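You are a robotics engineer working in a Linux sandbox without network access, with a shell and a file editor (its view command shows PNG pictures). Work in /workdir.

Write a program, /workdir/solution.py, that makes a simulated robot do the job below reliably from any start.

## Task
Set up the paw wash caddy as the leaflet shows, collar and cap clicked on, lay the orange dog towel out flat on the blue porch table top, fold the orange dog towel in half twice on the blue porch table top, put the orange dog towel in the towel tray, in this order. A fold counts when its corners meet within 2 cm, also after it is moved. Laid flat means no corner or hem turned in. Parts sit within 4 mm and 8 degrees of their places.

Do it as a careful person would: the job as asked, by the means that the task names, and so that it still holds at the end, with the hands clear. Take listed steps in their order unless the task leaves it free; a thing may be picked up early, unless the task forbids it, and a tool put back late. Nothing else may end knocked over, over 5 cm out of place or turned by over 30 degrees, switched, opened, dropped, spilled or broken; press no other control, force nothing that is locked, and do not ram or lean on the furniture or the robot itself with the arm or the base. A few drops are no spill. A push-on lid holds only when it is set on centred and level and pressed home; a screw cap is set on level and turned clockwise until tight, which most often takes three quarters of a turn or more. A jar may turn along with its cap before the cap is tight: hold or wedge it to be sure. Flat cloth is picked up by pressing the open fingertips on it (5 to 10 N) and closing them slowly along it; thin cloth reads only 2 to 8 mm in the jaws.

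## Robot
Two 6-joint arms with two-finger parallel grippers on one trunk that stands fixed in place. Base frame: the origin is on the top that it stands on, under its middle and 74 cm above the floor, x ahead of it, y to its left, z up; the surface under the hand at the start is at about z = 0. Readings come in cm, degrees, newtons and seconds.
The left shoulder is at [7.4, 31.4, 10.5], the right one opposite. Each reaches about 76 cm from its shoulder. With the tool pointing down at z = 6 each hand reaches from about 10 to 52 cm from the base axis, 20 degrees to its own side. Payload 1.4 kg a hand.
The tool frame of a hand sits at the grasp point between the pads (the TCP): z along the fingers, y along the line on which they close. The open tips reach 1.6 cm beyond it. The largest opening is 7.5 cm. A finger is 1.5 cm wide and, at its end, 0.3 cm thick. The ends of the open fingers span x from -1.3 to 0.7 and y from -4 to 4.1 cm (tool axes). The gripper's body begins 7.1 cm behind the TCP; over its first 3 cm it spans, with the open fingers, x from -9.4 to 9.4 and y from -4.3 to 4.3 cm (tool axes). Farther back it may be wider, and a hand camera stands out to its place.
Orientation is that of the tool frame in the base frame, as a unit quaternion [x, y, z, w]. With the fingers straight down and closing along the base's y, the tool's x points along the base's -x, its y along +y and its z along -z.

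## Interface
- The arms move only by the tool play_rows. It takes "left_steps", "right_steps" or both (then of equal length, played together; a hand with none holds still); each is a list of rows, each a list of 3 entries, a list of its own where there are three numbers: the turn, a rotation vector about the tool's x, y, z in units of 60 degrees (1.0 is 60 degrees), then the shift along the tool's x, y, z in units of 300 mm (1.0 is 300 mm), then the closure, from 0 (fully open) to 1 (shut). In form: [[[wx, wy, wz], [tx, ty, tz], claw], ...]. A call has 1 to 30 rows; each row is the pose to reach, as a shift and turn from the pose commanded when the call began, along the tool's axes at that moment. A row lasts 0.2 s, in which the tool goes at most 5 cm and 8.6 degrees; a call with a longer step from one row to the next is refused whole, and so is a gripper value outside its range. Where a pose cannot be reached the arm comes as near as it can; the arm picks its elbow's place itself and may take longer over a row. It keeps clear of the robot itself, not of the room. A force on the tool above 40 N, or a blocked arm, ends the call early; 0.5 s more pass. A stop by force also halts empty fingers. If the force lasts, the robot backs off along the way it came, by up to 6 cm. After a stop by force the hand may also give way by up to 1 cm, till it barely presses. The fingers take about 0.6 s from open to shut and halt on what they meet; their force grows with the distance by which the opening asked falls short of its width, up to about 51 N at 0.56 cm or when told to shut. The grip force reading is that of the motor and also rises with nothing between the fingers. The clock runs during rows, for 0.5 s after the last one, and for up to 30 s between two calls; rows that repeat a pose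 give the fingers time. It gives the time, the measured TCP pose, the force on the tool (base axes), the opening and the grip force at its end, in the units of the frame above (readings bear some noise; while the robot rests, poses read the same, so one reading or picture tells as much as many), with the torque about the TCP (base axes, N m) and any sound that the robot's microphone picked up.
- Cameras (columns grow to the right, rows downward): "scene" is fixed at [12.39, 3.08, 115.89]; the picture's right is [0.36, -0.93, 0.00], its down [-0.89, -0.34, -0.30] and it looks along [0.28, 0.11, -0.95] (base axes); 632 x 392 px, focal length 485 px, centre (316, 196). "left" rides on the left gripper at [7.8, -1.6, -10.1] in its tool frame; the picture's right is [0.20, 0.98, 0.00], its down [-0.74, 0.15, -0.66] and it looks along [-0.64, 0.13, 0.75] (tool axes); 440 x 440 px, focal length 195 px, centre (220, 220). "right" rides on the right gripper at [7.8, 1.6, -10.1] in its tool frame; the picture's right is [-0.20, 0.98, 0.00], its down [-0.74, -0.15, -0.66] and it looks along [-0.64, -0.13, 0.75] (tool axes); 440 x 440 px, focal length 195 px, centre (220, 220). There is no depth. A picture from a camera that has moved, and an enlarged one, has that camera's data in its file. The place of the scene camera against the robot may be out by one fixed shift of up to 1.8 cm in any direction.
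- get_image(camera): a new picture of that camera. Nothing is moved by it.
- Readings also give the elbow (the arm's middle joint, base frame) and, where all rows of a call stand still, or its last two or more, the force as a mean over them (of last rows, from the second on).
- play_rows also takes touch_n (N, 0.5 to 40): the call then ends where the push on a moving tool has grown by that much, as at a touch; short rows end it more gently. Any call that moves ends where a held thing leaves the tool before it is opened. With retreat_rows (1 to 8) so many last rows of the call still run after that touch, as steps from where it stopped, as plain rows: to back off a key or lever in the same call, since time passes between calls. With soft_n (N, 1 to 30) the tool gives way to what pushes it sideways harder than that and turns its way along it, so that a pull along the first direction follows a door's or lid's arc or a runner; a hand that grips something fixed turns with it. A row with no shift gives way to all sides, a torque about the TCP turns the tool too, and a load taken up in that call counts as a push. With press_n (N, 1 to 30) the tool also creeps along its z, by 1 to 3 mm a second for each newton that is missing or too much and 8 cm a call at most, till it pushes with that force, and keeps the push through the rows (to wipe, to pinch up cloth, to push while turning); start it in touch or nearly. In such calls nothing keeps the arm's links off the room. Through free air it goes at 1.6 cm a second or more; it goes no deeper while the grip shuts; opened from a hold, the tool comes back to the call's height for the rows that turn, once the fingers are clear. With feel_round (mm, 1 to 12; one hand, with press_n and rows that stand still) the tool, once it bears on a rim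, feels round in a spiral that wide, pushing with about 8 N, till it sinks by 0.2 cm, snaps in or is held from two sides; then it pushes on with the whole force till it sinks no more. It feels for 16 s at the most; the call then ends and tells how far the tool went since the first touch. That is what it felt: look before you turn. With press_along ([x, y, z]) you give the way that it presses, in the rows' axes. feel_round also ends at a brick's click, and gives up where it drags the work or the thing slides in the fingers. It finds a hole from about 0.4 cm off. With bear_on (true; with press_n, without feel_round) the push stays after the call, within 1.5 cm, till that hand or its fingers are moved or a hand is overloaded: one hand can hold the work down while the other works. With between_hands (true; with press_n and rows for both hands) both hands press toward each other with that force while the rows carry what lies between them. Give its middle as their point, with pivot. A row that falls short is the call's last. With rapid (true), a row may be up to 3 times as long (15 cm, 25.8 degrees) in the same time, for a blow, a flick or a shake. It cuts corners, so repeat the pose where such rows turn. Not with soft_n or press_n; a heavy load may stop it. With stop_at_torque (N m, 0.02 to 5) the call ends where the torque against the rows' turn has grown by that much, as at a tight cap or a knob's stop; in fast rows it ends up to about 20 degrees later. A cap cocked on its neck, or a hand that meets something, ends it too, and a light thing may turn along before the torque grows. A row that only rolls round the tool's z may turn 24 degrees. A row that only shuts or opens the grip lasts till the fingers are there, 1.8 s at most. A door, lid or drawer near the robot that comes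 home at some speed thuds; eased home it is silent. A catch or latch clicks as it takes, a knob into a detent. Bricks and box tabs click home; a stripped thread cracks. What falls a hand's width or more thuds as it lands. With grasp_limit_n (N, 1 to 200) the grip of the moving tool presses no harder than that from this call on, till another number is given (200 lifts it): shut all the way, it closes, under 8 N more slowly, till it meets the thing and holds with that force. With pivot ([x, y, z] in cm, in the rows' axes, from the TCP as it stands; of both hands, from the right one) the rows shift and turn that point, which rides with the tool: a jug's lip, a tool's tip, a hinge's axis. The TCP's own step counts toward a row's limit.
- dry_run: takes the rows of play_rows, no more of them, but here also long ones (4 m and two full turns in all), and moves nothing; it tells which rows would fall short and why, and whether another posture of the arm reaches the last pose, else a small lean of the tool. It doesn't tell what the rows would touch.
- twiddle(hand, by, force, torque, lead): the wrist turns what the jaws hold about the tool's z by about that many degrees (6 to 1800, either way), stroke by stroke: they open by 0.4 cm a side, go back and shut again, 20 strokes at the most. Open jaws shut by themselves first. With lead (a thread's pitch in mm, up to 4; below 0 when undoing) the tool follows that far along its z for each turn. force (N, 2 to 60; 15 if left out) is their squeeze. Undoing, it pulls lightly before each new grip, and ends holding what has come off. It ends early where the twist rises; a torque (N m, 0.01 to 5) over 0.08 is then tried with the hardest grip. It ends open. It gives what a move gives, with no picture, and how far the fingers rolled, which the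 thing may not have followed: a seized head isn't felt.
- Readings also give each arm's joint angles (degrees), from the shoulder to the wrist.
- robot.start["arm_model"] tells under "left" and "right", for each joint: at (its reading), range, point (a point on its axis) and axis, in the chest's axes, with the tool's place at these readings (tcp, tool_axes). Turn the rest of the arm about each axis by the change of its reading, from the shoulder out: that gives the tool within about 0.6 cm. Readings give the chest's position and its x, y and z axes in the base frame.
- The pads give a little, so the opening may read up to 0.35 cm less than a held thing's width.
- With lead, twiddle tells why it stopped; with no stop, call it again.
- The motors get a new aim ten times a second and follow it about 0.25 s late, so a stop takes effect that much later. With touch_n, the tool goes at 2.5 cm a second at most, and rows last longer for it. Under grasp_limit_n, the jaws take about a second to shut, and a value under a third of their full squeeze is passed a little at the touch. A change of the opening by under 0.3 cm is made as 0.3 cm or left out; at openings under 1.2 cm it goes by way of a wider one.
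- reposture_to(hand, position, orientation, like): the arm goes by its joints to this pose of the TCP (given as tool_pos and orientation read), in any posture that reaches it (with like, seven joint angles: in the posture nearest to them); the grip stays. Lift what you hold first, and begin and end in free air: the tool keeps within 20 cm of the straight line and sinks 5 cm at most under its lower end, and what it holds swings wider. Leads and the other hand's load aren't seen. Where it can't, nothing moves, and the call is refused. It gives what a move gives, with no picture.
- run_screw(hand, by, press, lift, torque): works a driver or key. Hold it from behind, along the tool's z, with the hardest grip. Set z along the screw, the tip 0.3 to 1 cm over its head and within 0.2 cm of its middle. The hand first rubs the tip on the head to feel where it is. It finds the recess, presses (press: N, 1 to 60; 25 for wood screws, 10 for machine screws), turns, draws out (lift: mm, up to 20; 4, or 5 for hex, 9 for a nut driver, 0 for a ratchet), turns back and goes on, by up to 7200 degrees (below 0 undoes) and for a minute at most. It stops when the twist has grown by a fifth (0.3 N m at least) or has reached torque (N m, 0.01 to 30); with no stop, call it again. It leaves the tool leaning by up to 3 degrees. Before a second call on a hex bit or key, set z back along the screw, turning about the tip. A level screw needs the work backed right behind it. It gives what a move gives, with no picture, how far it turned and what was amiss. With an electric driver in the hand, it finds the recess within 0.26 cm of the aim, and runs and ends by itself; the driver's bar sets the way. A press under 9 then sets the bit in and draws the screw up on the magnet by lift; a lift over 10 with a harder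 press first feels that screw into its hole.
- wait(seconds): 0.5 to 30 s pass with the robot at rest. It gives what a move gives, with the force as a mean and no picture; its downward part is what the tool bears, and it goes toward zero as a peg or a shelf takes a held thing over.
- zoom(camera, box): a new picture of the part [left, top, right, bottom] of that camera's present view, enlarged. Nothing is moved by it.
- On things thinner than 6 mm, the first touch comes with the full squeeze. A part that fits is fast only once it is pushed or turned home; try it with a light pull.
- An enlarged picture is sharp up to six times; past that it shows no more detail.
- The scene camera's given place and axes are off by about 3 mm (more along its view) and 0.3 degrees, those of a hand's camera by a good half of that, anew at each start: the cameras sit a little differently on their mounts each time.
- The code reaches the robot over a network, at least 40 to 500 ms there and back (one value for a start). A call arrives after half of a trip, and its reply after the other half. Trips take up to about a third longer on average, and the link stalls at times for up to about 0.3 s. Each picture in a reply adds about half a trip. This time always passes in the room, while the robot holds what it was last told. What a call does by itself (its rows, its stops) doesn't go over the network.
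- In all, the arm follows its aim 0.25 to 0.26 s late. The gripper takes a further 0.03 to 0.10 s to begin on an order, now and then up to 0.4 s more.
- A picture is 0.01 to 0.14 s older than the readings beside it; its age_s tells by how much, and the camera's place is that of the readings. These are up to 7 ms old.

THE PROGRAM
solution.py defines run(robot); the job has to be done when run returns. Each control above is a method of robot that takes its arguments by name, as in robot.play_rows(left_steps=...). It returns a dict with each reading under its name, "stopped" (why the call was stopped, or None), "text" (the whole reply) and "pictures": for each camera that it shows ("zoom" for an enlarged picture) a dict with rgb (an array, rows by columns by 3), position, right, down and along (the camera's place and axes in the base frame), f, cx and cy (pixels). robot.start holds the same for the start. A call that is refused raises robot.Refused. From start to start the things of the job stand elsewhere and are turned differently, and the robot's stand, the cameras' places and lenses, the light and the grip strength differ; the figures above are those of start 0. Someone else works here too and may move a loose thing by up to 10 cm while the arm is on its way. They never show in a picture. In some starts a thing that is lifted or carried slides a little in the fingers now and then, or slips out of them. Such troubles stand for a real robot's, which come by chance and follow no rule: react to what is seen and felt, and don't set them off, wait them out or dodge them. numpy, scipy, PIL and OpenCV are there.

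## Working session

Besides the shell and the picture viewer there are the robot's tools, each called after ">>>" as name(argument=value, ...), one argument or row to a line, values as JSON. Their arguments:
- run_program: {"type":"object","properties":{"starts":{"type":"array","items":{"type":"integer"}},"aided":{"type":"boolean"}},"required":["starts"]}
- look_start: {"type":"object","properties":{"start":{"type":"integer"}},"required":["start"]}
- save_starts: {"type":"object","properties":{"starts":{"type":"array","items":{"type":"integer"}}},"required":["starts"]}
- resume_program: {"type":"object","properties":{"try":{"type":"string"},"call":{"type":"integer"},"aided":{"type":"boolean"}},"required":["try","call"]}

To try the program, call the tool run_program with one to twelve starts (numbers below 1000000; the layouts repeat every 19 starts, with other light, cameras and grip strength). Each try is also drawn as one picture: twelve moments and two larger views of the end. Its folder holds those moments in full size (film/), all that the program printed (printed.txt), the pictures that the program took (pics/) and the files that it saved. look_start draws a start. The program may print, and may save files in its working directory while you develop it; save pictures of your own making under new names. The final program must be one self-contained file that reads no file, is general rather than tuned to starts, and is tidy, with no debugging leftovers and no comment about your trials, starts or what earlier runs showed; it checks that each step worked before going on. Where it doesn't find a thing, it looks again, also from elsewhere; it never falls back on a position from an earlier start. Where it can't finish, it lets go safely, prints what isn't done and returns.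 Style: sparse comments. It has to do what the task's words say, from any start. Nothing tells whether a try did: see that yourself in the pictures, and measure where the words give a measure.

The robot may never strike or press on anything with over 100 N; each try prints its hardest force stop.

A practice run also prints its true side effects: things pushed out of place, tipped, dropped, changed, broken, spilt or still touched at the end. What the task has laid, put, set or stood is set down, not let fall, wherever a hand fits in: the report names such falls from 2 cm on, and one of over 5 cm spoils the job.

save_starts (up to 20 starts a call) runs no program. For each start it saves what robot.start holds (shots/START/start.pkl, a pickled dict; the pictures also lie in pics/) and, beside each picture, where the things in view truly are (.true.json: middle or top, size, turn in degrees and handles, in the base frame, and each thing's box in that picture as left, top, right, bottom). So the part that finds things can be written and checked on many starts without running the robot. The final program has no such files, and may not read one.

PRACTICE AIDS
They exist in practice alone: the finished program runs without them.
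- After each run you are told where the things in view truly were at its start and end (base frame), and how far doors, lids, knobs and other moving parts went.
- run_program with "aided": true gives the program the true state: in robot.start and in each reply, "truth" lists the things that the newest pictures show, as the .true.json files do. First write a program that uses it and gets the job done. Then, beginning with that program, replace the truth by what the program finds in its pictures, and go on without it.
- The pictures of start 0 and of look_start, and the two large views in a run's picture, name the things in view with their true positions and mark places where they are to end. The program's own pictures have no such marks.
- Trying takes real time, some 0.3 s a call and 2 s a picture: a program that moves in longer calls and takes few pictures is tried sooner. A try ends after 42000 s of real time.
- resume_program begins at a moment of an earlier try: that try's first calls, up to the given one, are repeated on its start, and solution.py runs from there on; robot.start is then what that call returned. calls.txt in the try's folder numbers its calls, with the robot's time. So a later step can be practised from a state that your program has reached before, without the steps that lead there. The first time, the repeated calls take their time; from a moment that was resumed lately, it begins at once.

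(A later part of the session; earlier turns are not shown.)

```bash
cd /workdir && cat src/m_job.py src/s_run.py src/g_towel.py
```

```text
# The sine of the least angle from which a camera has the table in plain view.
STEEP = 0.6


class Worker(Body):
    """Looking and getting about among the things on the table."""

    def __init__(self, robot):
        super().__init__(robot)
        self.cameras = {name: View.of(pic) for name, pic in robot.start['pictures'].items()}
        self.survey = Survey(self, self.cameras['scene'].T)
        self.posts = {'unknown': PARTS_BLANKET, 'towel': (42, -10, 24, 7.5), 'mast': (0, 0, 6, 150)}
        self.tables = {}
        self.load = {arm: NOTHING for arm in self.arms}
        self.filled = []
        self.marks = {'caddy': Caddy(self.filled), 'tray': Tray()}
        self.index = {}

    def place(self, name):
        return flat_pose(self.survey.places[self.index[name]])

    @property
    def caddy(self):
        return self.place('caddy')

    def look(self, arm=None, at=None, pad=0.0):
        """A picture of a hand's camera or the scene camera, enlarged on the points `at` if given."""
        name = 'scene' if arm is None else arm.side
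        T = self.survey.scene() if arm is None else arm.camera()
        whole = self.cameras[name].at(T)
        if at is not None:
            at = np.atleast_2d(at)
            uv = whole.project(at)
            size = np.array(whole.rgb.shape[1::-1])
            rim = 3 + pad * whole.f / np.linalg.norm(at - whole.eye, axis=1).min()
            lo, hi = np.clip(uv.min(0) - rim, 0, size), np.clip(uv.max(0) + rim, 0, size)
            half = size * np.clip(((hi - lo) / size).max(), 1 / 6, 1) / 2
            if half[0] < 0.45 * size[0]:
                mid = np.clip((lo + hi) / 2, half, size - half)
                box = np.rint(np.r_[mid - half, mid + half]).astype(int).tolist()
                return View.of(self.call('zoom', camera=name, box=box)['pictures']['zoom']).at(T)
        return View.of(self.call('get_image', camera=name)['pictures'][name]).at(T)

    def hand(self, arm, q=None, opening=None, loaded=True):
        centres, radii = hand_balls(arm, arm.opening if opening is None else opening)
        if loaded:
            centres, radii = join((centres, radii), self.load[arm])
        return apply(arm.pose(q), centres), radii

    def robot_balls(self):
        return join(*[part for arm in self.arms for part in (self.hand(arm), arm.links())])

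    def blockers(self):
        return self.robot_balls()

    def evidence(self, arm=None, at=None, pad=0.0):
        name = 'scene' if arm is None else arm.side
        balls = join(*[b for a in self.arms for b in (self.hand(a, loaded=a is not arm), a.links())])
        if name not in self.tables:
            self.tables[name] = table_tone(self.look(arm), balls)
        return Evidence(self.look(arm, at, pad), self.tables[name], balls)

    def clear(self, arm, path, opening=None, ignore=()):
        """The least distance of the hand and its load from the things about and from its own shoulder."""
        centres, radii = join(hand_balls(arm, arm.opening if opening is None else opening), self.load[arm])
        posts = np.vstack([post for name, post in self.posts.items() if name not in ignore]
                          + [(*arm.base[:2], 0, 15)])
        least = 20.0
        for q in path:
            posts[-1, 2] = np.interp(q[2], [124, 131], [6.5, 9])
            c = apply(arm.pose(q), centres)
            near = posts[np.hypot(*(posts[:, :2] - c[:, :2].mean(0)).T) < posts[:, 2] + 22]
            if len(near):
                out = np.hypot(c[:, None, 0] - near[:, 0], c[:, None, 1] - near[:, 1]) - near[:, 2]
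                up = c[:, None, 2] - near[:, 3]
                d = np.hypot(np.maximum(out, 0), np.maximum(up, 0)) + np.minimum(np.maximum(out, up), 0)
                least = min(least, (d.min(1) - radii).min())
        return least

    def ground_room(self, arm, q):
        centres, radii = self.hand(arm, q, loaded=False)
        return (centres[:, 2] - radii).min()

    def upward(self, arm, q, height):
        """Joint angles over the same spot at this height, leaning out as far as that needs."""
        T = arm.pose(q)
        axis = np.cross(toward(arm.bearing(T[:3, 3])), UP)
        for lean in range(0, 70, 4):
            high = arm.ik(frame([T[0, 3], T[1, 3], max(height, T[2, 3])], turn(axis * np.radians(lean)) @ T[:3, :3]), q)
            if high is not None:
                return high
        return q

    def leaning(self, arm, p, R):
        """The pose with the tips at p that leans out from the turn R no more than its reach needs."""
        axis = np.cross(toward(arm.bearing(p)), UP)
        for lean in range(0, 100, 2):
            T = tip_pose(p, about(axis, lean) @ R)
            if arm.ik(T, margin=6) is not None:
                return T
        raise Failed(f'the {arm.side} hand cannot reach {np.round(p)}')

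    def travel(self, arm, goal, claw=None, speed=4.0, ignore=()):
        """Goes to these joint angles, over the things on the table."""
        if goal is None:
            raise Failed(f'a place is out of reach of the {arm.side} hand')
        if not arm.synced:
            self.sync(arm)
        need = min(2.0, self.clear(arm, [arm.q], None, ignore) - 0.2, self.clear(arm, [goal], None, ignore) - 0.2)
        floor = min(3.0, *[self.hand(arm, q)[0][:, 2].min() - 0.3 for q in (arm.q, goal)])
        best = (-99, None)
        for height in (None, 12, 15, 18, 21, 24, 28):
            stops = [goal] if height is None else [self.upward(arm, arm.q, height), self.upward(arm, goal, height), goal]
            path = self.split(arm, stops, 2.5)
            low = min(self.hand(arm, q)[0][:, 2].min() for q in path)
            room = min(self.clear(arm, path, None, ignore), need + low - floor)
            best = max(best, (room, stops), key=lambda b: b[0])
            if room >= need:
                break
        dbg('travel', arm.side, arm.pose(goal)[:3, 3], 'height', height, 'room', round(best[0], 1), round(need, 1))  #DBG
        stops = best[1]
        stops[-1] = self.lead(arm, stops)[-1]
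        rows = self.split(arm, stops, speed)
        reply = self.play({arm: rows}, None if claw is None else {arm: claw})
        if reply['stopped']:
            if 'left the tool' not in reply['stopped']:
                reached = np.argmin(np.abs(rows - arm.q).max(1))
                self.play({arm: self.split(arm, rows[:max(1, reached - 1)][::-1][:8], speed)})
            raise Failed(f"the {arm.side} hand was stopped on its way: {reply['stopped']}")

    def park(self, arms, region):
        """Folds the arms back to where they hide the least of these points from the scene camera."""
        view = self.cameras['scene'].at(self.survey.scene())
        for arm in arms:
            options = []
            for swing in (0, 25, 50, 75, 100):
                for radius in (17, 24):
                    q = arm.ik(hand_pose(arm.base + radius * toward(arm.out * swing) + 22 * UP, arm.out * swing, 32))
                    if q is not None:
                        hides = hidden(view, region, join(self.hand(arm, q), arm.links(q))).mean()
                        options.append((hides + 1e-4 * np.abs(q - arm.q).max(), q))
            self.travel(arm, min(options, key=lambda o: o[0])[1])

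    def look_down_on(self, arm, p):
        way = toward(arm.bearing(p))
        over = arm.base + np.clip((p - arm.base) @ way - 3, 20, 46) * way + (21 if len(self.load[arm][1]) else 15) * UP
        self.travel(arm, arm.ik(self.leaning(arm, over, hand_pose(p, heading(way), 0)[:3, :3])))

    def in_plain_view(self, points):
        """Tells if the scene camera sees most of these points, and well from above."""
        view = self.cameras['scene'].at(self.survey.scene())
        return np.mean(view.inside(view.project(points)) & ~hidden(view, points, self.robot_balls())
                       & (unit(view.eye - points)[:, 2] > STEEP)) > 0.6

    def overlook(self, arm, points):
        """The camera for these points: None for the scene camera, or else this arm, moved over them."""
        if self.in_plain_view(points):
            return None
        self.look_down_on(arm, points.mean(0))
        return arm

    def viewpoint(self, arm, spot, targets, yaw, pitch, roll=0, share=0.9):
        """Joint angles near the given hand pose from which the camera sees the targets past the fingers."""
        whole = self.cameras[arm.side]
        tries = sorted((abs(a) + 1.5 * abs(b), a, b) for a in range(-60, 61, 10) for b in range(-24, 41, 8))
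        for _, a, b in tries:
            T = hand_pose(spot, yaw + a, pitch + b, roll)
            view = whole.at(T @ arm.lens())
            seen = view.inside(view.project(targets), 25) & ((targets - view.eye) @ view.T[:3, 2] > 3)
            if seen.mean() < share:
                continue
            q = arm.ik(T, margin=5)
            if q is not None and self.clear(arm, [q]) > 2.5 and (seen & ~hidden(view, targets, self.hand(arm, q))).mean() >= share:
                return q
        return None

    def outline(self, name):
        half = self.marks[name].half
        return apply(self.place(name), sides(half, 0.5, CADDY_TOP)[0][::3])

    def sight_mark(self, name, arm, reach=0.0, turns=(0,)):
        """Fits a landmark in a new picture and adds it to the survey. Tells if it showed."""
        mark, C, here = self.marks[name], self.place(name), self.survey.places[self.index[name]]
        view = self.look(arm, self.outline(name), reach + 1)
        if reach:
            C = flat_pose(search_mark(view, mark, here, reach, here[2] + np.array(turns), mark.half[0] / 30)[0])
        C, H, matched = fit_mark(view, mark, C, self.blockers())
        D = inv(self.place(name)) @ C  #DBG
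        dbg('sight', name, arm and arm.side, D[:3, 3], np.degrees(turn_of(D[:3, :3])), round(matched, 2))  #DBG
        dbg_part('mark', view, [(mark, C)])  #DBG
        if matched < 0.6:
            return False
        self.survey.add(self.index[name], arm, None if arm is None else arm.q, view, C, H)
        self.survey.solve()
        return True

    def find_mark(self, name, arm, around):
        """Finds a landmark with the scene camera, moving this arm aside if need be, or else with the arm's own."""
        for eye, swing in ((None, None), (None, 100), (arm, 0), (arm, -25), (arm, 25)):
            if swing is not None:
                self.travel(arm, arm.ik(hand_pose(arm.base + 24 * toward(arm.out * swing) + 22 * UP, arm.out * swing, 28)), 0)
            place, score = search_mark(self.look(eye), self.marks[name], around, 22 if eye else 30, np.arange(-180, 180, 5), 0.5)
            dbg('find', name, place, round(score, 2))  #DBG
            self.index[name] = len(self.survey.places)
            self.survey.places.append(place)
            if score > 0.35 and self.sight_mark(name, eye, 1.5, (-3, 0, 3)):
                return
            self.survey.places.pop()
        raise Failed(f'the {name} was not found')

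    def moved(self, name):
        """Tells if a landmark shows in a new place, and notes that place."""
        old, mark = self.index[name], self.marks[name]
        eye = self.overlook(self.left if name == 'caddy' else self.right, self.outline(name))
        here, view = self.survey.places[old], self.look(eye, self.outline(name), 12)
        matched = fit_mark(view, mark, self.place(name), self.blockers())[2]
        dbg('moved?', name, eye and eye.side, round(matched, 2))  #DBG
        if matched > 0.55:
            return False
        if name == 'caddy' and len(self.filled) > 3:
            mark = Caddy(HOLES)
        place, score = search_mark(view, mark, here, 12, here[2] + np.arange(-36, 37, 4), mark.half[0] / 20)
        dbg('moved?', name, place - here, round(score, 2))  #DBG
        if score < 0.4 or np.abs((place - here) / [1.0, 1.0, 5]).max() < 1:
            return False
        self.index[name] = len(self.survey.places)
        self.survey.places.append(place)
        if self.sight_mark(name, eye, 0.5):
            return True
        self.index[name] = old
        self.survey.places.pop()
        return False

    def calibrate(self, arm, name, spots, share=0.9, least=4):
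        """Looks at a landmark from many postures. spots: bearing, radius, height, pitch and roll of the hand."""
        sightings = self.survey.sightings
        for attempt in range(3):
            first = len(sightings)
            for bearing, radius, height, pitch, roll in spots:
                bearing += (0, 5, -5)[attempt]
                spot = arm.base + radius * toward(bearing) + height * UP
                targets = self.outline(name)
                yaw = bearing + 0.5 * wrap(heading(targets.mean(0) - spot + 12 * toward(bearing)) - bearing)
                q = self.viewpoint(arm, spot, targets, yaw, pitch, roll, share)
                if q is not None:
                    self.travel(arm, q)
                    known = sum(s[0] is arm for s in sightings)
                    self.sight_mark(name, arm, 7 if known < 2 else 3, np.arange(-8, 9, 2) if known < 3 else (0,))
            self.park([arm], self.outline(name))
            last = len(sightings)
            if self.moved(name):
                del sightings[first:last]
                self.survey.solve(3)
            elif sum(s[0] is arm for s in sightings) >= least:
                self.survey.solve(3)
                return
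        raise Failed(f'the {arm.side} hand camera did not see the {name} often enough')

    def ready_left(self):
        for arm in self.arms:
            arm.aim = self.upward(arm, arm.q, arm.read[2, 3] + 1.5)
            self.sync(arm)
        self.park(self.arms, PARTS_AREA)
        self.find_mark('caddy', self.left, (45, 28))
        self.calibrate(self.left, 'caddy', LEFT_SPOTS, least=6)

    def ready_right(self):
        self.park(self.arms, grid((22, 58), (-48, 20), 6, 2.0))
        self.find_mark('tray', self.right, (42, -30))
        self.fence_tray()
        self.calibrate(self.right, 'tray', RIGHT_SPOTS, 0.65)
        self.calibrate(self.right, 'caddy', FAR_SPOTS, 0.7)
        self.look_down_on(self.right, vec(45, -8, 0))
        self.evidence(self.right)

    def fence_tray(self):
        rim = apply(self.place('tray'), sides(np.subtract(Tray.half, 0.6), 0.3, 0)[0])
        self.posts['tray'] = np.c_[rim[:, :2], [(0.9, CADDY_TOP)] * len(rim)]


PARTS_BLANKET = [(45, 15, 26, 10.5), (45, 50, 26, 10.5)]
PARTS_AREA = grid((22, 58), (0, 62), 6, 2.0)
LEFT_SPOTS = [(0, 36, 18, 22, 0), (8, 40, 20, 28, 25), (-10, 43, 16, 22, -30), (-35, 36, 16, 12, 0),
              (-45, 25, 16, 8, -35), (0, 21, 17, 10, 30), (5, 28, 24, 35, -20), (45, 24, 16, 8, 0),
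              (35, 34, 17, 15, 35), (20, 42, 17, 22, -15), (-20, 42, 20, 30, 10)]
RIGHT_SPOTS = [(0, 22, 19, 12, -20), (0, 32, 22, 22, 15), (5, 42, 22, 30, -10), (-20, 42, 18, 25, 30),
               (-35, 27, 17, 8, 0), (22, 46, 17, 28, -25), (35, 36, 16, 12, 0), (45, 25, 16, 8, 30),
               (20, 30, 27, 35, -30), (25, 38, 12, 10, 20)]
FAR_SPOTS = [(55, 48, 18, 30, 0), (45, 53, 16, 35, -25), (60, 38, 17, 15, 25)]
STEPS = ['setting up the caddy', 'laying the towel flat', 'the first fold', 'the second fold', 'putting the towel in the tray']


def give_up(worker):
    """Sets down whatever the hands still hold and lifts them clear."""
    try:
        if worker.holds():
            worker.set_down()
        worker.hold(None, None)
        worker.free_hands()
    except Failed as why:
        print('The hands could not be cleared:', why)


def run(robot):
    worker = Folder(robot)
    try:
        worker.ready_left()
        worker.assemble()
        worker.done.append(STEPS[0])
        worker.ready_right()
        dbg_keep(worker, 'both')  #DBG
        worker.put_towel_away()
        print('Done:', ', '.join(worker.done))
    except Exception as why:
        print('Stopped:', why)
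        import traceback; dbg('STOPPED', traceback.format_exc())  #DBG
        print('Not done:', ', '.join(step for step in STEPS if step not in worker.done))
        give_up(worker)
LONG, SHORT, LAYER = 41.4, 27.3, 0.6


def square_to(v):
    """The level direction a quarter turn to the left of v."""
    return np.cross(UP, v)


class Sheet:
    """The towel's outline from above, pieced together from views."""
    CELL = 0.15

    def __init__(self, xs, ys):
        self.X = np.stack(np.meshgrid(np.arange(*xs, self.CELL), np.arange(*ys, self.CELL), 0.0), -1)[:, :, 0]
        self.red = np.zeros(self.X.shape[:2], bool)
        self.steps, self.slope = np.zeros((2, *self.red.shape), np.float32)

    def add(self, e, layers=1):
        """Fills in the cells that this view is the first to show, or shows from more nearly above."""
        uv = np.array([e.view.project(self.X + z * UP) for z in (0.1, LAYER * layers - 0.1)])
        slope = unit(e.view.eye - self.X)[..., 2]
        new = (sample(e.free, uv).min(0) > 0.99) & ((self.X - e.view.eye) @ e.view.T[:3, 2] > 2) & (slope > 1.25 * self.slope)
        self.red[new] = (sample(e.maps['red'], uv).min(0) > 0.5)[new]
        shade = np.log(sample(np.float32(e.view.rgb), uv[1]) + 6).mean(2)
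        self.steps[new] = ndimage.gaussian_gradient_magnitude(shade, 2)[new] / self.CELL
        self.slope[new] = slope[new]
        mask = cv2.morphologyEx(self.red.astype(np.uint8), cv2.MORPH_CLOSE, np.ones((5, 5)))
        mask &= cv2.dilate(cv2.erode(mask, np.ones((9, 9))), np.ones((19, 19)))
        contours = cv2.findContours(mask, cv2.RETR_EXTERNAL, cv2.CHAIN_APPROX_NONE)[0]
        rim = max(contours, key=cv2.contourArea, default=np.zeros((1, 1, 2), np.int32))
        mask = cv2.drawContours(0 * mask, [rim], -1, 1, -1)
        self.area = mask.sum() * self.CELL ** 2
        self.middle = self.X[mask > 0].mean(0)
        self.depth = cv2.distanceTransform(mask, cv2.DIST_L2, 5) * self.CELL
        cells = rim[::-1, 0, 1], rim[::-1, 0, 0]
        self.rim = self.X[cells]
        self.sure, self.plain = (ndimage.binary_erosion(self.slope > least, iterations=3)[cells] for least in (0, STEEP))
        return self

    def at(self, cells, P):
        return sample(cells, (P - self.X[0, 0])[..., :2] / self.CELL)

    def depth_at(self, P):
        return self.at(self.depth, P)

    def roughness(self, tip):
        """How strongly the edges of other layers show near a corner."""
        P = tip + grid((-5, 5), (-5, 5), 0.25)
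        return np.percentile(np.r_[0, self.at(self.steps, P)[self.depth_at(P) > 0.9]], 95)

    def along_rim(self, ahead):
        s = np.r_[0, np.cumsum(np.linalg.norm(self.rim - np.roll(self.rim, -1, 0), axis=1))]
        return np.stack([np.interp(s[:-1] + ahead, s[:-1], c, period=s[-1] + 1e-6) for c in self.rim.T], 1)

    def tips(self):
        """The outline's outward corners: (point, angle, whether its sides are in plain view)."""
        a, b = (unit(self.along_rim(s) - self.rim) for s in (3.0, -3.0))
        angle = np.degrees(np.arctan2(np.cross(a, b)[:, 2], (a * b).sum(1))) % 360
        sharpest = angle == ndimage.minimum_filter1d(angle, 35, mode='wrap')
        plain = ndimage.minimum_filter1d(self.sure, 15, mode='wrap')
        found = []
        for k in np.flatnonzero(sharpest & (angle < 140)):
            if all(np.linalg.norm(self.rim[k] - p) > 2 for p, _, _ in found):
                found.append((self.rim[k], angle[k], plain[k]))
        return found

    def hem(self, start, way, near, far, slack):
        """Fits a straight piece of the outline near the line from `start` along `way`: a point and a direction."""
        P = self.rim[self.sure] - start
        s, off = P @ way, P @ square_to(way)
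        tangent = unit(self.along_rim(0.6) - self.along_rim(-0.6))[self.sure]
        on = (s > near) & (s < far) & (np.abs(off) < slack) & (np.abs(tangent @ way) > 0.85)
        if on.sum() * self.CELL < 1.0:
            return None
        s, off = s[on], off[on]
        line = vec(np.median(off), 0)
        for spread in (0.5, 0.25, 0.15):
            w = 1 / (1 + ((off - line[0] - line[1] * s) / spread) ** 2)
            A = np.c_[np.ones(len(s)), s]
            line = np.linalg.solve(A.T @ (A * w[:, None]) + np.diag([0, 8.0]), A.T @ (w * off))
        return start + line[0] * square_to(way), unit(way + line[1] * square_to(way))

    def corner(self, guess, a, b, slack=1.8, part=(0.6, 6.0)):
        """Where the two hems meet that run from about `guess` along a and b, or None."""
        for slack in (slack, 0.7):
            hems = [self.hem(guess, way, *part, slack) for way in (a, b)]
            if hems[0] is None or hems[1] is None:
                return None
            (p, a), (q, b) = hems
            guess = p + a * np.cross(q - p, b)[2] / np.cross(a, b)[2]
        return guess

    def box(self):
        """The least rectangle round the outline: its corners (near left, far left, far right, near right)."""
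        P = cv2.boxPoints(cv2.minAreaRect(self.rim[:, :2].astype(np.float32)))
        P = np.c_[P, np.zeros(4)][np.argsort(-np.arctan2(*(P - P.mean(0)).T[::-1]))]
        ahead = [unit(P[(k + 1) % 4] - P[k])[0] for k in range(4)]
        return np.roll(P, -np.argmax(ahead), 0)

    def corners(self, part=(0.6, 6.0)):
        """The box's corners, each set where its own two hems meet, or None if one of them is missing."""
        P = self.box()
        C = [self.corner(P[k], unit(P[k - 1] - P[k]), unit(P[k - 3] - P[k]), 2.5, part) for k in range(4)]
        return None if any(c is None for c in C) else np.array(C)

    def is_flat(self):
        """Tells if the outline is that of the whole towel, with no corner or hem turned in."""
        C = self.corners()
        if C is None:
            return False
        lengths = np.sort(np.linalg.norm(C - np.roll(C, 1, 0), axis=1)) - [SHORT, SHORT, LONG, LONG]
        blunt, bent = (9 if P is None else np.linalg.norm(self.rim - P[:, None], axis=2).min(1).max() for P in (C, self.corners((4, 11))))
        dent = np.sort(np.min([(self.rim - C[k]) @ square_to(unit(C[k - 1] - C[k])) for k in range(4)], 0))[-80]
        dbg('flat?', C[:, :2].round(1).tolist(), lengths, round(blunt, 2), round(bent, 2), round(dent, 2), round(self.area / LONG / SHORT, 3))  #DBG
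        return ((lengths > [-1.6, -1.1, -2.6, -0.9]).all() and lengths.max() < 2 and blunt < 0.8 and bent < 1.45 and dent < 1.3
                and self.area > 0.96 * LONG * SHORT)

    def ledge(self):
        """How far within the outline the hems of upper layers lie."""
        return np.sort(np.r_[np.zeros(30), self.depth[self.steps > 0.35]])[-30]

    def is_folded(self, long, short):
        """Tells if the outline is a rectangle of about this size, its long sides from left to right."""
        C = self.corners()
        if C is None:
            return False
        more = np.linalg.norm(C - np.roll(C, 1, 0), axis=1) - [long, short, long, short]
        dbg('folded?', C[:, :2].round(1).tolist(), more, round(self.area / long / short, 3), 'ledge', round(self.ledge(), 1))  #DBG
        return more.min() > -2.5 and (more < [2.2, 1.6, 2.2, 1.6]).all() and self.area > 0.88 * long * short

    def pairs(self):
        """Pairs of corners to lift the towel by, rated: far apart is good, the ends of a hem that lies on top are best."""
        tips = [(p, np.interp(angle, [20, 40, 70, 80, 102, 112, 135], [0.5, 0.75, 0.85, 1, 1, 0.7, 0.2]) * (1 if plain else 0.7)
                 * np.interp(self.roughness(p), [0.2, 0.6], [1, 0.8])) for p, angle, plain in self.tips()]
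        edges = np.float32(ndimage.maximum_filter((self.depth > 0) & ((self.depth < 0.3) | (self.steps > 0.22)), 9))
        t = np.linspace(0.1, 0.9, 24)
        bends = np.array(list(itertools.product(*[(-3, -1.5, 0, 1.5, 3)] * 2, (-6, 0, 6)))) @ [1 - t, t, t * (1 - t)]
        heaped = np.interp(self.area / LONG / SHORT, [0.4, 0.55], [1, 0.4])
        out = []
        for (p, a), (q, b) in itertools.combinations(tips, 2):
            far = np.linalg.norm(p - q)
            if far > 14:
                seam = self.at(edges, p + t[:, None] * (q - p) + bends[..., None] * square_to(unit(q - p))).mean(1).max()
                hem = np.interp(far, [20, 26, 30, 37, 42.5, 44.5], [0, 0.4, 0.45, 1, 1, 0]) * ramp(seam, 0.65, 0.95) * a * b
                out.append((heaped * far / 10 + (a + b) / 2 + 3 * hem, p, q))
        return out

    def pinch_spot(self, tip, way, span, edge):
        """The point nearest to a corner for one fingertip such that the other, `span` along `way`, is on cloth too."""
        P = tip + grid((-8, 8), (-8, 8), 0.25)
        P = P[(self.depth_at(P + span * way) > 0.9) & (self.depth_at(P) > 1.5) & (self.depth_at(P + span / 2 * way) > 1.3)
              & (P[:, 0] + min(0, span * way[0]) > edge)]
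        return P[np.linalg.norm(P + span / 2 * way - tip, axis=1).argmin()] if len(P) else None
```

```bash
cd /workdir && cat src/p_cloth.py src/q_spread.py
```

```text
SPAN = 4.0
TOWEL_AREA = grid((20, 56), (-26, 22), 6, 2.0)


def middle_of(grasp, z, opening):
    """The middle between the fingertips. grasp: (point, turn, way); one tip is over that point, the other lies that way."""
    p, R, way = grasp
    jaw = R[:, 1] * np.sign(R[:, 1] @ way) * opening
    return vec(p[0], p[1], max(z, -jaw[2])) + jaw / 2


class Draper(Fitter):
    """Moves that handle cloth."""
    dice = np.random.default_rng(0)

    def tip(self, arm):
        T = arm.pose()
        return T[:3, 3] - tip_pose(np.zeros(3), T[:3, :3])[:3, 3]

    def stances(self, arm, p, across, tilt, slack=20):
        """Turns of the hand for a pinch at p whose jaws close along `across`, best first: (rating, R)."""
        out = []
        for off in range(-slack, slack + 1, 10):
            for yaw in heading(across) + off + vec(90, -90):
                for pitch in (0, 8, -8, 16, -16, 24, 32, 38) if abs(wrap(yaw - arm.bearing(p))) < 115 else ():
                    R = about(np.cross(UP, toward(heading(across) + off)), tilt) @ hand_pose(p, yaw, pitch)[:3, :3]
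                    q = arm.ik(tip_pose(p * [1, 1, 0], R), margin=8)
                    high = None if q is None else arm.ik(tip_pose(vec(p[0], p[1], 4), R), q, margin=4)
                    if high is not None:
                        room = self.clear(arm, [q], 4.0, ['towel'])
                        out.append((min(room, 1.5) - 3 * max(0, 0.5 - room) - 0.02 * abs(off) - 0.008 * abs(pitch)
                                    - 0.002 * abs(q[5]), R))
        return sorted(out, key=lambda o: -o[0])

    @staticmethod
    def finger_pose(grasp, z, opening):
        return tip_pose(middle_of(grasp, z, opening), grasp[1])

    def hover(self, grasps, span):
        for arm, (p, R, way) in grasps.items():
            self.travel(arm, arm.ik(self.leaning(arm, vec(p[0], p[1], 9) + way * span / 2, R)), 1 - span / OPEN)

    def poise(self, grasps, span, z):
        self.lead_through({arm: [middle_of(grasp, z, span)] for arm, grasp in grasps.items()},
                          {arm: grasp[1] for arm, grasp in grasps.items()}, 2.0)

    def pin(self, grasps, span, force, top):
        """Presses one fingertip of each hand on the cloth. Gives the points pressed."""
        self.glide({arm: [self.finger_pose(grasp, top - 0.1, span)] for arm, grasp in grasps.items()}, 0.7)
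        push = {arm: arm.strain(arm.q, self.tip(arm), -force * UP) for arm in grasps}
        self.play({arm: [arm.aim + t * push[arm] for t in (0.3, 0.6, 1)] for arm in grasps})
        if max(self.tip(arm)[2] for arm in grasps) > 2.1:
            self.play({arm: [arm.q + t * (arm.aim - arm.q) for t in (0.6, 0.3, 0)] for arm in grasps})
            raise Failed('something hard lies under the cloth')
        return {arm: self.tip(arm) - R[:, 1] * np.sign(R[:, 1] @ way) * span / 2 for arm, (_, R, way) in grasps.items()}

    def sweep(self, grasps, strokes, top):
        """Sweeps the free fingertips up to the pressing ones. strokes: rows of opening and of tilt added to the hand's."""
        rows, done = {}, 1
        for arm, (p, R, way) in grasps.items():
            for share in (1, 0.85, 0.7, 0.5, 0):
                q = [arm.ik(self.finger_pose((p, about(square_to(way), share * tilt) @ R, way), top, max(width, 0.5)), arm.q, -3)
                     for width, tilt in strokes[arm]]
                if all(x is not None for x in q):
                    break
            else:
                raise Failed(f'the {arm.side} hand cannot reach the towel')
            dbg('share', share)  #DBG
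            rows[arm] = [arm.aim + x - q[0] for x in q + 2 * q[-1:]]
        for lead_in in (0, 3, 3):
            todo = {arm: [*np.linspace(arm.aim, rows[arm][done], lead_in + 2)[1:-1], *rows[arm][done:]] for arm in grasps}
            widths = {arm: np.r_[[strokes[arm][done, 0]] * lead_in, strokes[arm][done:, 0]] for arm in grasps}
            if 'left the tool' not in (self.play(todo, {arm: 1 - widths[arm] / OPEN for arm in grasps})['stopped'] or ''):
                break
            done = max(1, min(np.sum(strokes[arm][:, 0] > arm.opening) for arm in grasps))
        dbg('shut', *[np.r_[self.tip(a) - grasps[a][0], a.opening, _STATE['reply'][a.side + '_gripper_force']] for a in grasps])  #DBG
        self.play({arm: [arm.q + t * (arm.aim - arm.q) for t in (0.5, 0, 0)] for arm in grasps}, {arm: 1 for arm in grasps})
        dbg('grip', *[a.opening for a in grasps])  #DBG

    def pinch(self, grasps):
        """Picks up a pleat of flat cloth; a hand that misses tries again a little farther in."""
        todo = grasps
        for force, dip in ((8, 8), (13, 4), (13, 12)):
            self.poise(todo, SPAN, 2.5)
            pressed = self.pin(todo, SPAN, force, 0.3)
            dbg('pressed', *[np.r_[pressed[a] - todo[a][0], a.force[2]] for a in todo])  #DBG
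            self.sweep(todo, {arm: np.linspace((SPAN, 0), (0, dip), 9) for arm in todo}, 0.3)
            todo = {arm: (p - 0.7 * way, R, way) for arm, (p, R, way) in todo.items() if arm.opening < 0.22}
            if not todo:
                return
            self.let_go({arm: grasp[2] for arm, grasp in todo.items()}, SPAN, (2.5,))
        self.let_go({arm: grasp[2] for arm, grasp in grasps.items()})
        raise Failed('the fingers missed the towel')

    def snap(self, name, arms):  #DBG
        for arm in arms:  #DBG
            dbg_img(name + '_' + arm.side, self.look(arm, self.tip(arm), 4.5).rgb)  #DBG

    @staticmethod
    def has_cloth(arm):
        return arm.claw > 0.95 and arm.opening > 0.1

    def carry(self, routes, speed=2.5):
        """Moves the hands through their lists of poses, also on after a layer has slid out of a pinch."""
        first = next(iter(routes))
        holding = [arm for arm in routes if self.has_cloth(arm)]
        for attempt in range(3):
            P = np.array([T[:3, 3] for T in [first.pose()] + routes[first]])
            stopped = self.glide(routes, speed)['stopped']
            if not all(self.has_cloth(arm) for arm in holding):
                raise Failed('the towel slipped out of the fingers')
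            if not stopped:
                return
            if 'left the tool' not in stopped:
                break
            far = np.linalg.norm(P - first.pose()[:3, 3], axis=1)
            leg = np.argmin(far[:-1] + far[1:] - np.linalg.norm(np.diff(P, axis=0), axis=1))
            routes = {arm: poses[leg:] for arm, poses in routes.items()}
        raise Failed(f'a hand was stopped: {stopped}')

    def glide(self, routes, speed, openings=None):
        """Moves the hands together through their lists of poses. openings: of the jaws, row by row."""
        for arm in routes:
            if not arm.synced:
                self.sync(arm)
        paths, last = {arm: [] for arm in routes}, {arm: arm.q for arm in routes}
        for goals in zip(*routes.values()):
            legs = {arm: (arm.pose(last[arm]), T) for arm, T in zip(routes, goals)}
            n = int(max(max(far / speed, angle / 5) for far, angle in (gap(*leg) for leg in legs.values()))) + 1
            for arm, leg in legs.items():
                for t in np.arange(1, n + 1) / n:
                    last[arm] = self.line(arm, [blend(*leg, t)], 99, last[arm])[-1]
                    paths[arm].append(last[arm])
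        aims = {arm: [arm.aim] + self.lead(arm, path) for arm, path in paths.items()}
        rows = {arm: [] for arm in routes}
        for k in range(1, len(aims[arm])):
            n = int(max(max(far / 4.8, angle / 8) for far, angle in
                        (gap(arm.chain(q[k - 1])[0], arm.chain(q[k])[0]) for arm, q in aims.items()))) + 1
            for arm, q in aims.items():
                rows[arm] += [q[k - 1] + (q[k] - q[k - 1]) * t / n for t in range(1, n + 1)]
        if openings is None:
            return self.play(rows)
        return self.play({arm: r + r[-1:] * (len(openings) - len(r)) for arm, r in rows.items()},
                         {arm: 1 - openings / OPEN for arm in rows})

    def lead_through(self, routes, turns, speed=2.5):
        """routes: {arm: points for the tips}; turns: {arm: how the hand is turned, if it can be}."""
        self.carry({arm: [self.leaning(arm, p, turns[arm]) for p in points] for arm, points in routes.items()}, speed)

    def let_go(self, ways, span=SPAN, heights=(3, 9)):
        """Opens each hand by moving only the finger that lies its way from the other, and lifts it."""
        aside = {arm: [self.leaning(arm, self.tip(arm) + way * span / 2, arm.pose()[:3, :3])] for arm, way in ways.items()}
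        self.glide(aside, span / 7.9, span * vec(0, 0.3, 0.55, 0.8, 1))
        self.lead_through({arm: [self.tip(arm) + z * UP for z in heights] for arm in ways},
                          {arm: arm.pose()[:3, :3] for arm in ways}, 2.0)

    def withdraw(self, arm):
        """Opens a hand where it is and lifts it."""
        if not arm.synced:
            self.sync(arm)
        if arm.opening < SPAN - 1:
            self.grip(arm, SPAN)
        if self.tip(arm)[2] < 7:
            self.follow(arm, [self.upward(arm, arm.q, arm.pose()[2, 3] + z) for z in (3, 6, 9)], 2.0)

    def free_hands(self):
        """Lays down what the hands still hold, well within the table, and lifts them."""
        holding = [arm for arm in self.arms if self.has_cloth(arm)]
        for arm in self.arms:
            if arm not in holding:
                self.withdraw(arm)
                if holding:
                    self.park([arm], TOWEL_AREA)
        if not holding:
            return
        x = self.home[0] + (22 if np.mean([self.tip(arm)[0] for arm in holding]) < self.home[0] + 15 else 7)
        paths = {}
        for arm in holding:
            if not arm.synced:
                self.sync(arm)
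            goal = vec(x, arm.out * np.clip(arm.out * self.tip(arm)[1], 13 if holding[1:] else 9, 14), 0)
            R = hand_pose(goal, arm.bearing(goal), 15)[:3, :3]
            paths[arm] = self.split(arm, [arm.ik(self.leaning(arm, goal + z * UP, R)) for z in (8, 1.5)], 2.0)
        self.play(paths)
        for arm in holding:
            self.withdraw(arm)

    def cloth_view(self, arm=None, at=None, pad=0.0):
        """Evidence in which whatever may hide the towel counts as unknown."""
        e = self.evidence(arm, at, pad)
        for name in self.marks if arm is None else ():
            top = self.outline(name)
            cv2.fillConvexPoly(e.free, cv2.convexHull(e.view.project(np.vstack([top, top * [1, 1, 0]])).astype(np.int32)), 0)
        e.free = np.maximum(e.free, cv2.dilate(e.maps['red'] * e.maps['lit'], np.ones((3, 3))) > 0.9)
        e.free[[0, -1]], e.free[:, [0, -1]] = 0, 0
        for name in self.filled:
            e.explain(PARTS[name], self.places[name])
        return e

    def see_towel(self, layers=1, area=TOWEL_AREA):
        """The towel's outline, from the scene camera and, where that can't see it, from the hands."""
        self.free_hands()
        self.park(self.arms, area)
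        e = self.cloth_view(None, area, 3)
        sheet = Sheet((10, 66), (-56, 56)).add(e, layers)
        if not sheet.sure.all() or sheet.area < 100:
            sheet.add(self.cloth_view(), layers)
        for arm in self.arms:
            for looks in range(3):
                doubt = sheet.rim[~sheet.plain & (arm.out * sheet.rim[:, 1] > 0)]
                if looks == 2 or len(doubt) <= 10 and sheet.area >= 100:
                    break
                self.look_down_on(arm, doubt.mean(0) if sheet.area >= 100 else vec(34, (22 - 16 * looks) * arm.out, 0))
                sheet.add(self.cloth_view(arm), layers)
            if looks:
                self.park([arm], area)
        dbg_sheet(self, sheet, e)  #DBG
        if sheet.area < 100:
            raise Failed('the towel was not found')
        return sheet
ALONG, ACROSS = vec(1, 0, 0), vec(0, 1, 0)
HANG = 30.0
THICK = 0.58
TILT = -1.5


class Spreader(Draper):
    """Lays the towel out flat: again and again it is lifted by two corners, pulled taut and laid down."""

    def choose_place(self):
        """The middle of the flat towel's near hem: by the table's edge, between the caddy and the tray."""
        self.park(self.arms, TOWEL_AREA)
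        X = grid((8, 34), (-10, 24), 0.25).reshape(137, -1, 3)
        eye = self.overlook(self.left, X[::8, 40])
        e = self.evidence(eye)
        uv = e.view.project(X)
        t = sample(tints(e.view.rgb), uv) - self.tables[eye.side if eye else 'scene']
        votes = sample(e.free, uv) * np.sign(t[..., 1] - t[..., 0] + 0.2)
        self.edge = X[0, np.argmin(np.cumsum(votes.sum(0))), 0]
        between = (self.outline('caddy')[:, 1].min() + self.outline('tray')[:, 1].max()) / 2
        self.home = vec(np.clip(self.edge + 2.5, 20.5, 26), between, 0)
        dbg('edge', self.edge, self.home)  #DBG
        self.posts['towel'] = (37, 0, 32, 5.5)

    def lay_route(self, outward, margin, half):
        """Where the middle between the hands passes: first where the towel is pulled taut, then aslant down to the top."""
        if outward:
            start, end = (vec(x, self.home[1], 0) for x in (max(21.0, self.home[0] - 1), max(51.5, self.home[0] + 29)))
        else:
            start, end = self.home + 31 * ALONG, self.home + margin * ALONG + max(0.0, half + 4 - LONG / 2) * ACROSS
        steps = (0.33 * outward, HANG - outward), (0, 27.5), (0.16, 22.5), (0.53, 11), (0.83, 3), (1, 0.9)
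        return [start + t * (end - start) + z * UP for t, z in steps]

    def comb_route(self):
        """A way outward on which the lower hem first sinks past the table's edge and is then drawn up over it."""
        x, end = max(16.0, self.edge - 3), self.lay_route(True, 0, 0)[-1]
        return [vec(d, end[1], z) for d, z in ((x + 7, 28.5), (x + 2.5, 25), (x, 19), (x + 9, 20), (end[0] - 14, 13), (end[0] - 5, 4))] + [end]

    def apart(self, poses):
        """The least distance between the two arms with the hands at these poses."""
        postures = {arm: arm.ik(T, margin=0) for arm, T in poses.items()}
        (a, r), (b, s) = (join(self.hand(arm, q, SPAN), arm.links(q)) for arm, q in postures.items())
        return (np.linalg.norm(a[:, None] - b, axis=2) - r[:, None] - s).min()

    def can_lay(self, arm, R, route):
        """Tells if the hand, turned by R, gets along the route and keeps clear of things at its end."""
        route = [c + arm.out * 18.5 * ACROSS for c in route]
        if any(abs(wrap(heading(-R[:, 0]) - arm.bearing(p))) > 100 for p in route):
            return False
        try:
            path = [arm.ik(self.leaning(arm, p, R)) for p in route[:3] + route[-2:]]
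        except Failed:
            return False
        return self.clear(arm, path, 2.0, ['towel']) > 0.3

    def hanging(self, stops, turns):
        """Poses for both hands. stops: (middle, half the distance of the hands, how far their line is still to turn)."""
        return {arm: [self.leaning(arm, c + arm.out * h * toward(90 - a), about(UP, -a) @ turns[arm]) for c, h, a in stops]
                for arm in self.arms}

    def lift_route(self, tips, outward):
        """The stops from these two points of the towel up to where it is pulled taut."""
        middle, line = tips.mean(0), tips[0] - tips[1]
        half, swing = np.hypot(*line[:2]) / 2, 90 - heading(line)
        top = self.lay_route(outward, 0, half)[0]
        away = max(0.0, 27 - tips[:, 0].min()) * ALONG
        lifted = middle + away + (HANG - 6) * UP
        return ([(c, half, swing) for c in (middle + 4 * UP, middle + 0.7 * away + 14 * UP, lifted)]
                + [(lifted + t * (top - lifted), half, (1 - t) * swing) for t in (0.33, 0.67, 1)])

    def plan_lift(self, sheet, ends, whim):
        """Pinches at these two corners from which the towel can be laid, or None."""
        ends = sorted(ends, key=lambda p: -p[1])
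        far, v = np.linalg.norm(ends[0] - ends[1]), unit(ends[0] - ends[1])
        outward = (sheet.middle - ends[0]) @ square_to(v) > 4 and far < LONG + 2
        grasps, turns = {}, {}
        for arm, tip in zip(self.arms, ends):
            options = []
            for off in sorted((0, 20, -20, 45, -45, 70, -70), key=lambda a: abs(a) + 100 * whim * self.dice.normal()):
                way = toward(heading(arm.out * v) + off)
                p = sheet.pinch_spot(tip, way, SPAN, self.edge + 2)
                for rating, R in [] if p is None else self.stances(arm, p + SPAN / 2 * way, way, TILT, 0)[:4]:
                    level = hand_pose(p, heading(-R[:, 0]) + 90 - heading(v), 0)[:3, :3]
                    if self.can_lay(arm, level, self.lay_route(outward, 3, 18.5)):
                        options.append((rating - 0.012 * abs(off) - 0.3 * np.linalg.norm(p + SPAN / 2 * way - tip), (p, R, way), level))
                        break
                if options and max(o[0] for o in options) > 0.2 - 2 * whim:
                    break
            if not options or max(o[0] for o in options) < -2.5:
                return None
            _, grasps[arm], turns[arm] = max(options, key=lambda o: o[0])
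        stops = self.lift_route(np.array([p for p, _, _ in grasps.values()]), outward)
        try:
            poses = self.hanging(stops + [(self.lay_route(outward, 5, 0)[-1], stops[0][1] + 1, 0)], turns)
        except Failed:
            return None
        if min(self.apart(dict(zip(poses, pair))) for pair in zip(*poses.values())) < 4.5:
            return None
        return grasps, turns, outward

    def hang_and_lay(self, grasps, turns, outward, margin):
        """Gives how thick the cloth was in each hand."""
        left, right = self.arms
        self.hover(grasps, SPAN)
        self.pinch(grasps)
        thickness = {arm: arm.opening for arm in self.arms}
        stops = self.lift_route(np.array([self.tip(left), self.tip(right)]), outward)
        top, half, swing = stops[-1][0], stops[0][1], stops[0][2]
        self.carry(self.hanging(stops, turns), 3.5)
        while half < 22:
            asked = half + 1.8
            self.carry(self.hanging([(top, asked, 0)], turns), 1.0)
            half = (self.tip(left) - self.tip(right))[1] / 2
            dbg('stretch', round(asked, 1), round(half, 1), left.force[1], right.force[1], left.opening, right.opening)  #DBG
            if half < asked - 0.8:
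                break
        route = self.comb_route()
        long_hem = stops[0][1] > 14.5 and 15.8 < half < 19.6
        if outward and long_hem and self.edge > 17.5 and all(self.can_lay(arm, turns[arm], route) for arm in self.arms):
            half = min(half - 0.5, 19)
            dbg('comb')  #DBG
        else:
            half = min(half - 0.5, 19) if outward else half - 0.5
            route = self.lay_route(outward, margin, half)[1:]
        self.carry(self.hanging([(c, half, 0) for c in route], turns), 2.8)
        self.let_go({arm: about(UP, swing) @ grasps[arm][2] for arm in self.arms})
        return thickness

    def lies_ready(self, sheet):
        if not sheet.is_flat():
            return False
        near = sheet.corners()[[0, 3]] - self.home - np.outer([1, -1], LONG / 2 * ACROSS)
        return -2 < near[:, 0].min() and near[:, 0].max() < 10 and np.ptp(near[:, 0]) < 4 and np.abs(near[:, 1]).max() < 2.8

    def fetch(self, sheet, whim):
        """Lifts the towel by one corner and draws it out where both hands reach it."""
        options = []
        spots = [tip + t * (sheet.middle - tip) for tip, _, _ in sheet.tips() for t in (0, 0.35)]
        for tip, arm, way in itertools.product(spots, self.arms, map(toward, range(0, 360, 45))):
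            p = sheet.pinch_spot(tip, way, SPAN, self.edge + 2)
            for rating, R in [] if p is None else self.stances(arm, p + SPAN / 2 * way, way, TILT, 0)[:1]:
                if rating > -2.5:
                    options.append((rating + 0.05 * np.linalg.norm(p - sheet.middle) - 0.3 * np.linalg.norm(p - tip)
                                    + whim * self.dice.normal(), arm, (p, R, way)))
        if not options:
            raise Failed('the towel is out of reach')
        _, arm, grasp = max(options, key=lambda o: o[0])
        self.hover({arm: grasp}, SPAN)
        self.pinch({arm: grasp})
        top = self.home + 26 * ALONG - 4 * arm.out * ACROSS + HANG * UP
        away = max(0.0, 27 - grasp[0][0]) * ALONG
        self.lead_through({arm: [grasp[0] + t * away + z * UP for t, z in ((0, 4), (0.7, 14), (1, HANG - 6))]}, {arm: grasp[1]}, 3.0)
        self.lead_through({arm: [top]}, {arm: hand_pose(top, arm.bearing(top), 0)[:3, :3]}, 3.0)
        self.free_hands()

    def next_lift(self, sheet, shunned, whim):
        """Lifts the towel by the best two corners in reach. shunned: spots that did no good, each with its weight."""
        def blame(p):
            return sum(weight for spot, weight in shunned if np.linalg.norm(spot - p) < 6.5)

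        again = np.interp(sheet.area / LONG / SHORT, [0.65, 0.8], [3, 0.5])
        pairs = [(rating + whim * self.dice.normal() - blame(p) - blame(q) - again * (blame(p) * blame(q) > 0),
                  sorted((p, q), key=lambda c: -c[1])) for rating, p, q in sheet.pairs()]
        for rating, ends in sorted(pairs, key=lambda o: -o[0])[:10]:
            plan = self.plan_lift(sheet, ends, min(0.5, max(map(blame, ends))))
            dbg('pair', round(rating, 1), *ends, np.linalg.norm(ends[0] - ends[1]), plan and ('outward' if plan[2] else 'toward'))  #DBG
            if plan:
                owed = [blame(p) for p in ends]
                shunned += [(p, 0.3) for p in ends]
                thickness = self.hang_and_lay(*plan, 3 if rating > 4 and sheet.area > LONG * SHORT / 2 else 5)
                shunned[:] = [(self.tip(arm) * [1, 1, 0] + arm.out * ACROSS, 0.7 * old + (0.6 if thickness[arm] > THICK else 0.15))
                              for arm, old in zip(self.arms, owed)]
                return
        shunned.clear()
        self.fetch(sheet, whim)

    def spread(self):
        shunned = []
        for attempt in range(50):
            try:
                sheet = self.see_towel()
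                if self.lies_ready(sheet):
                    return sheet
                dbg_keep(self, 'spread')  #DBG
                self.next_lift(sheet, shunned, np.clip(0.08 * (attempt - 4), 0, 0.7))
            except Failed as why:
                print('Spreading the towel goes on after this:', why)
                dbg('FAILED', why)  #DBG
        raise Failed('the towel does not lie flat')
```

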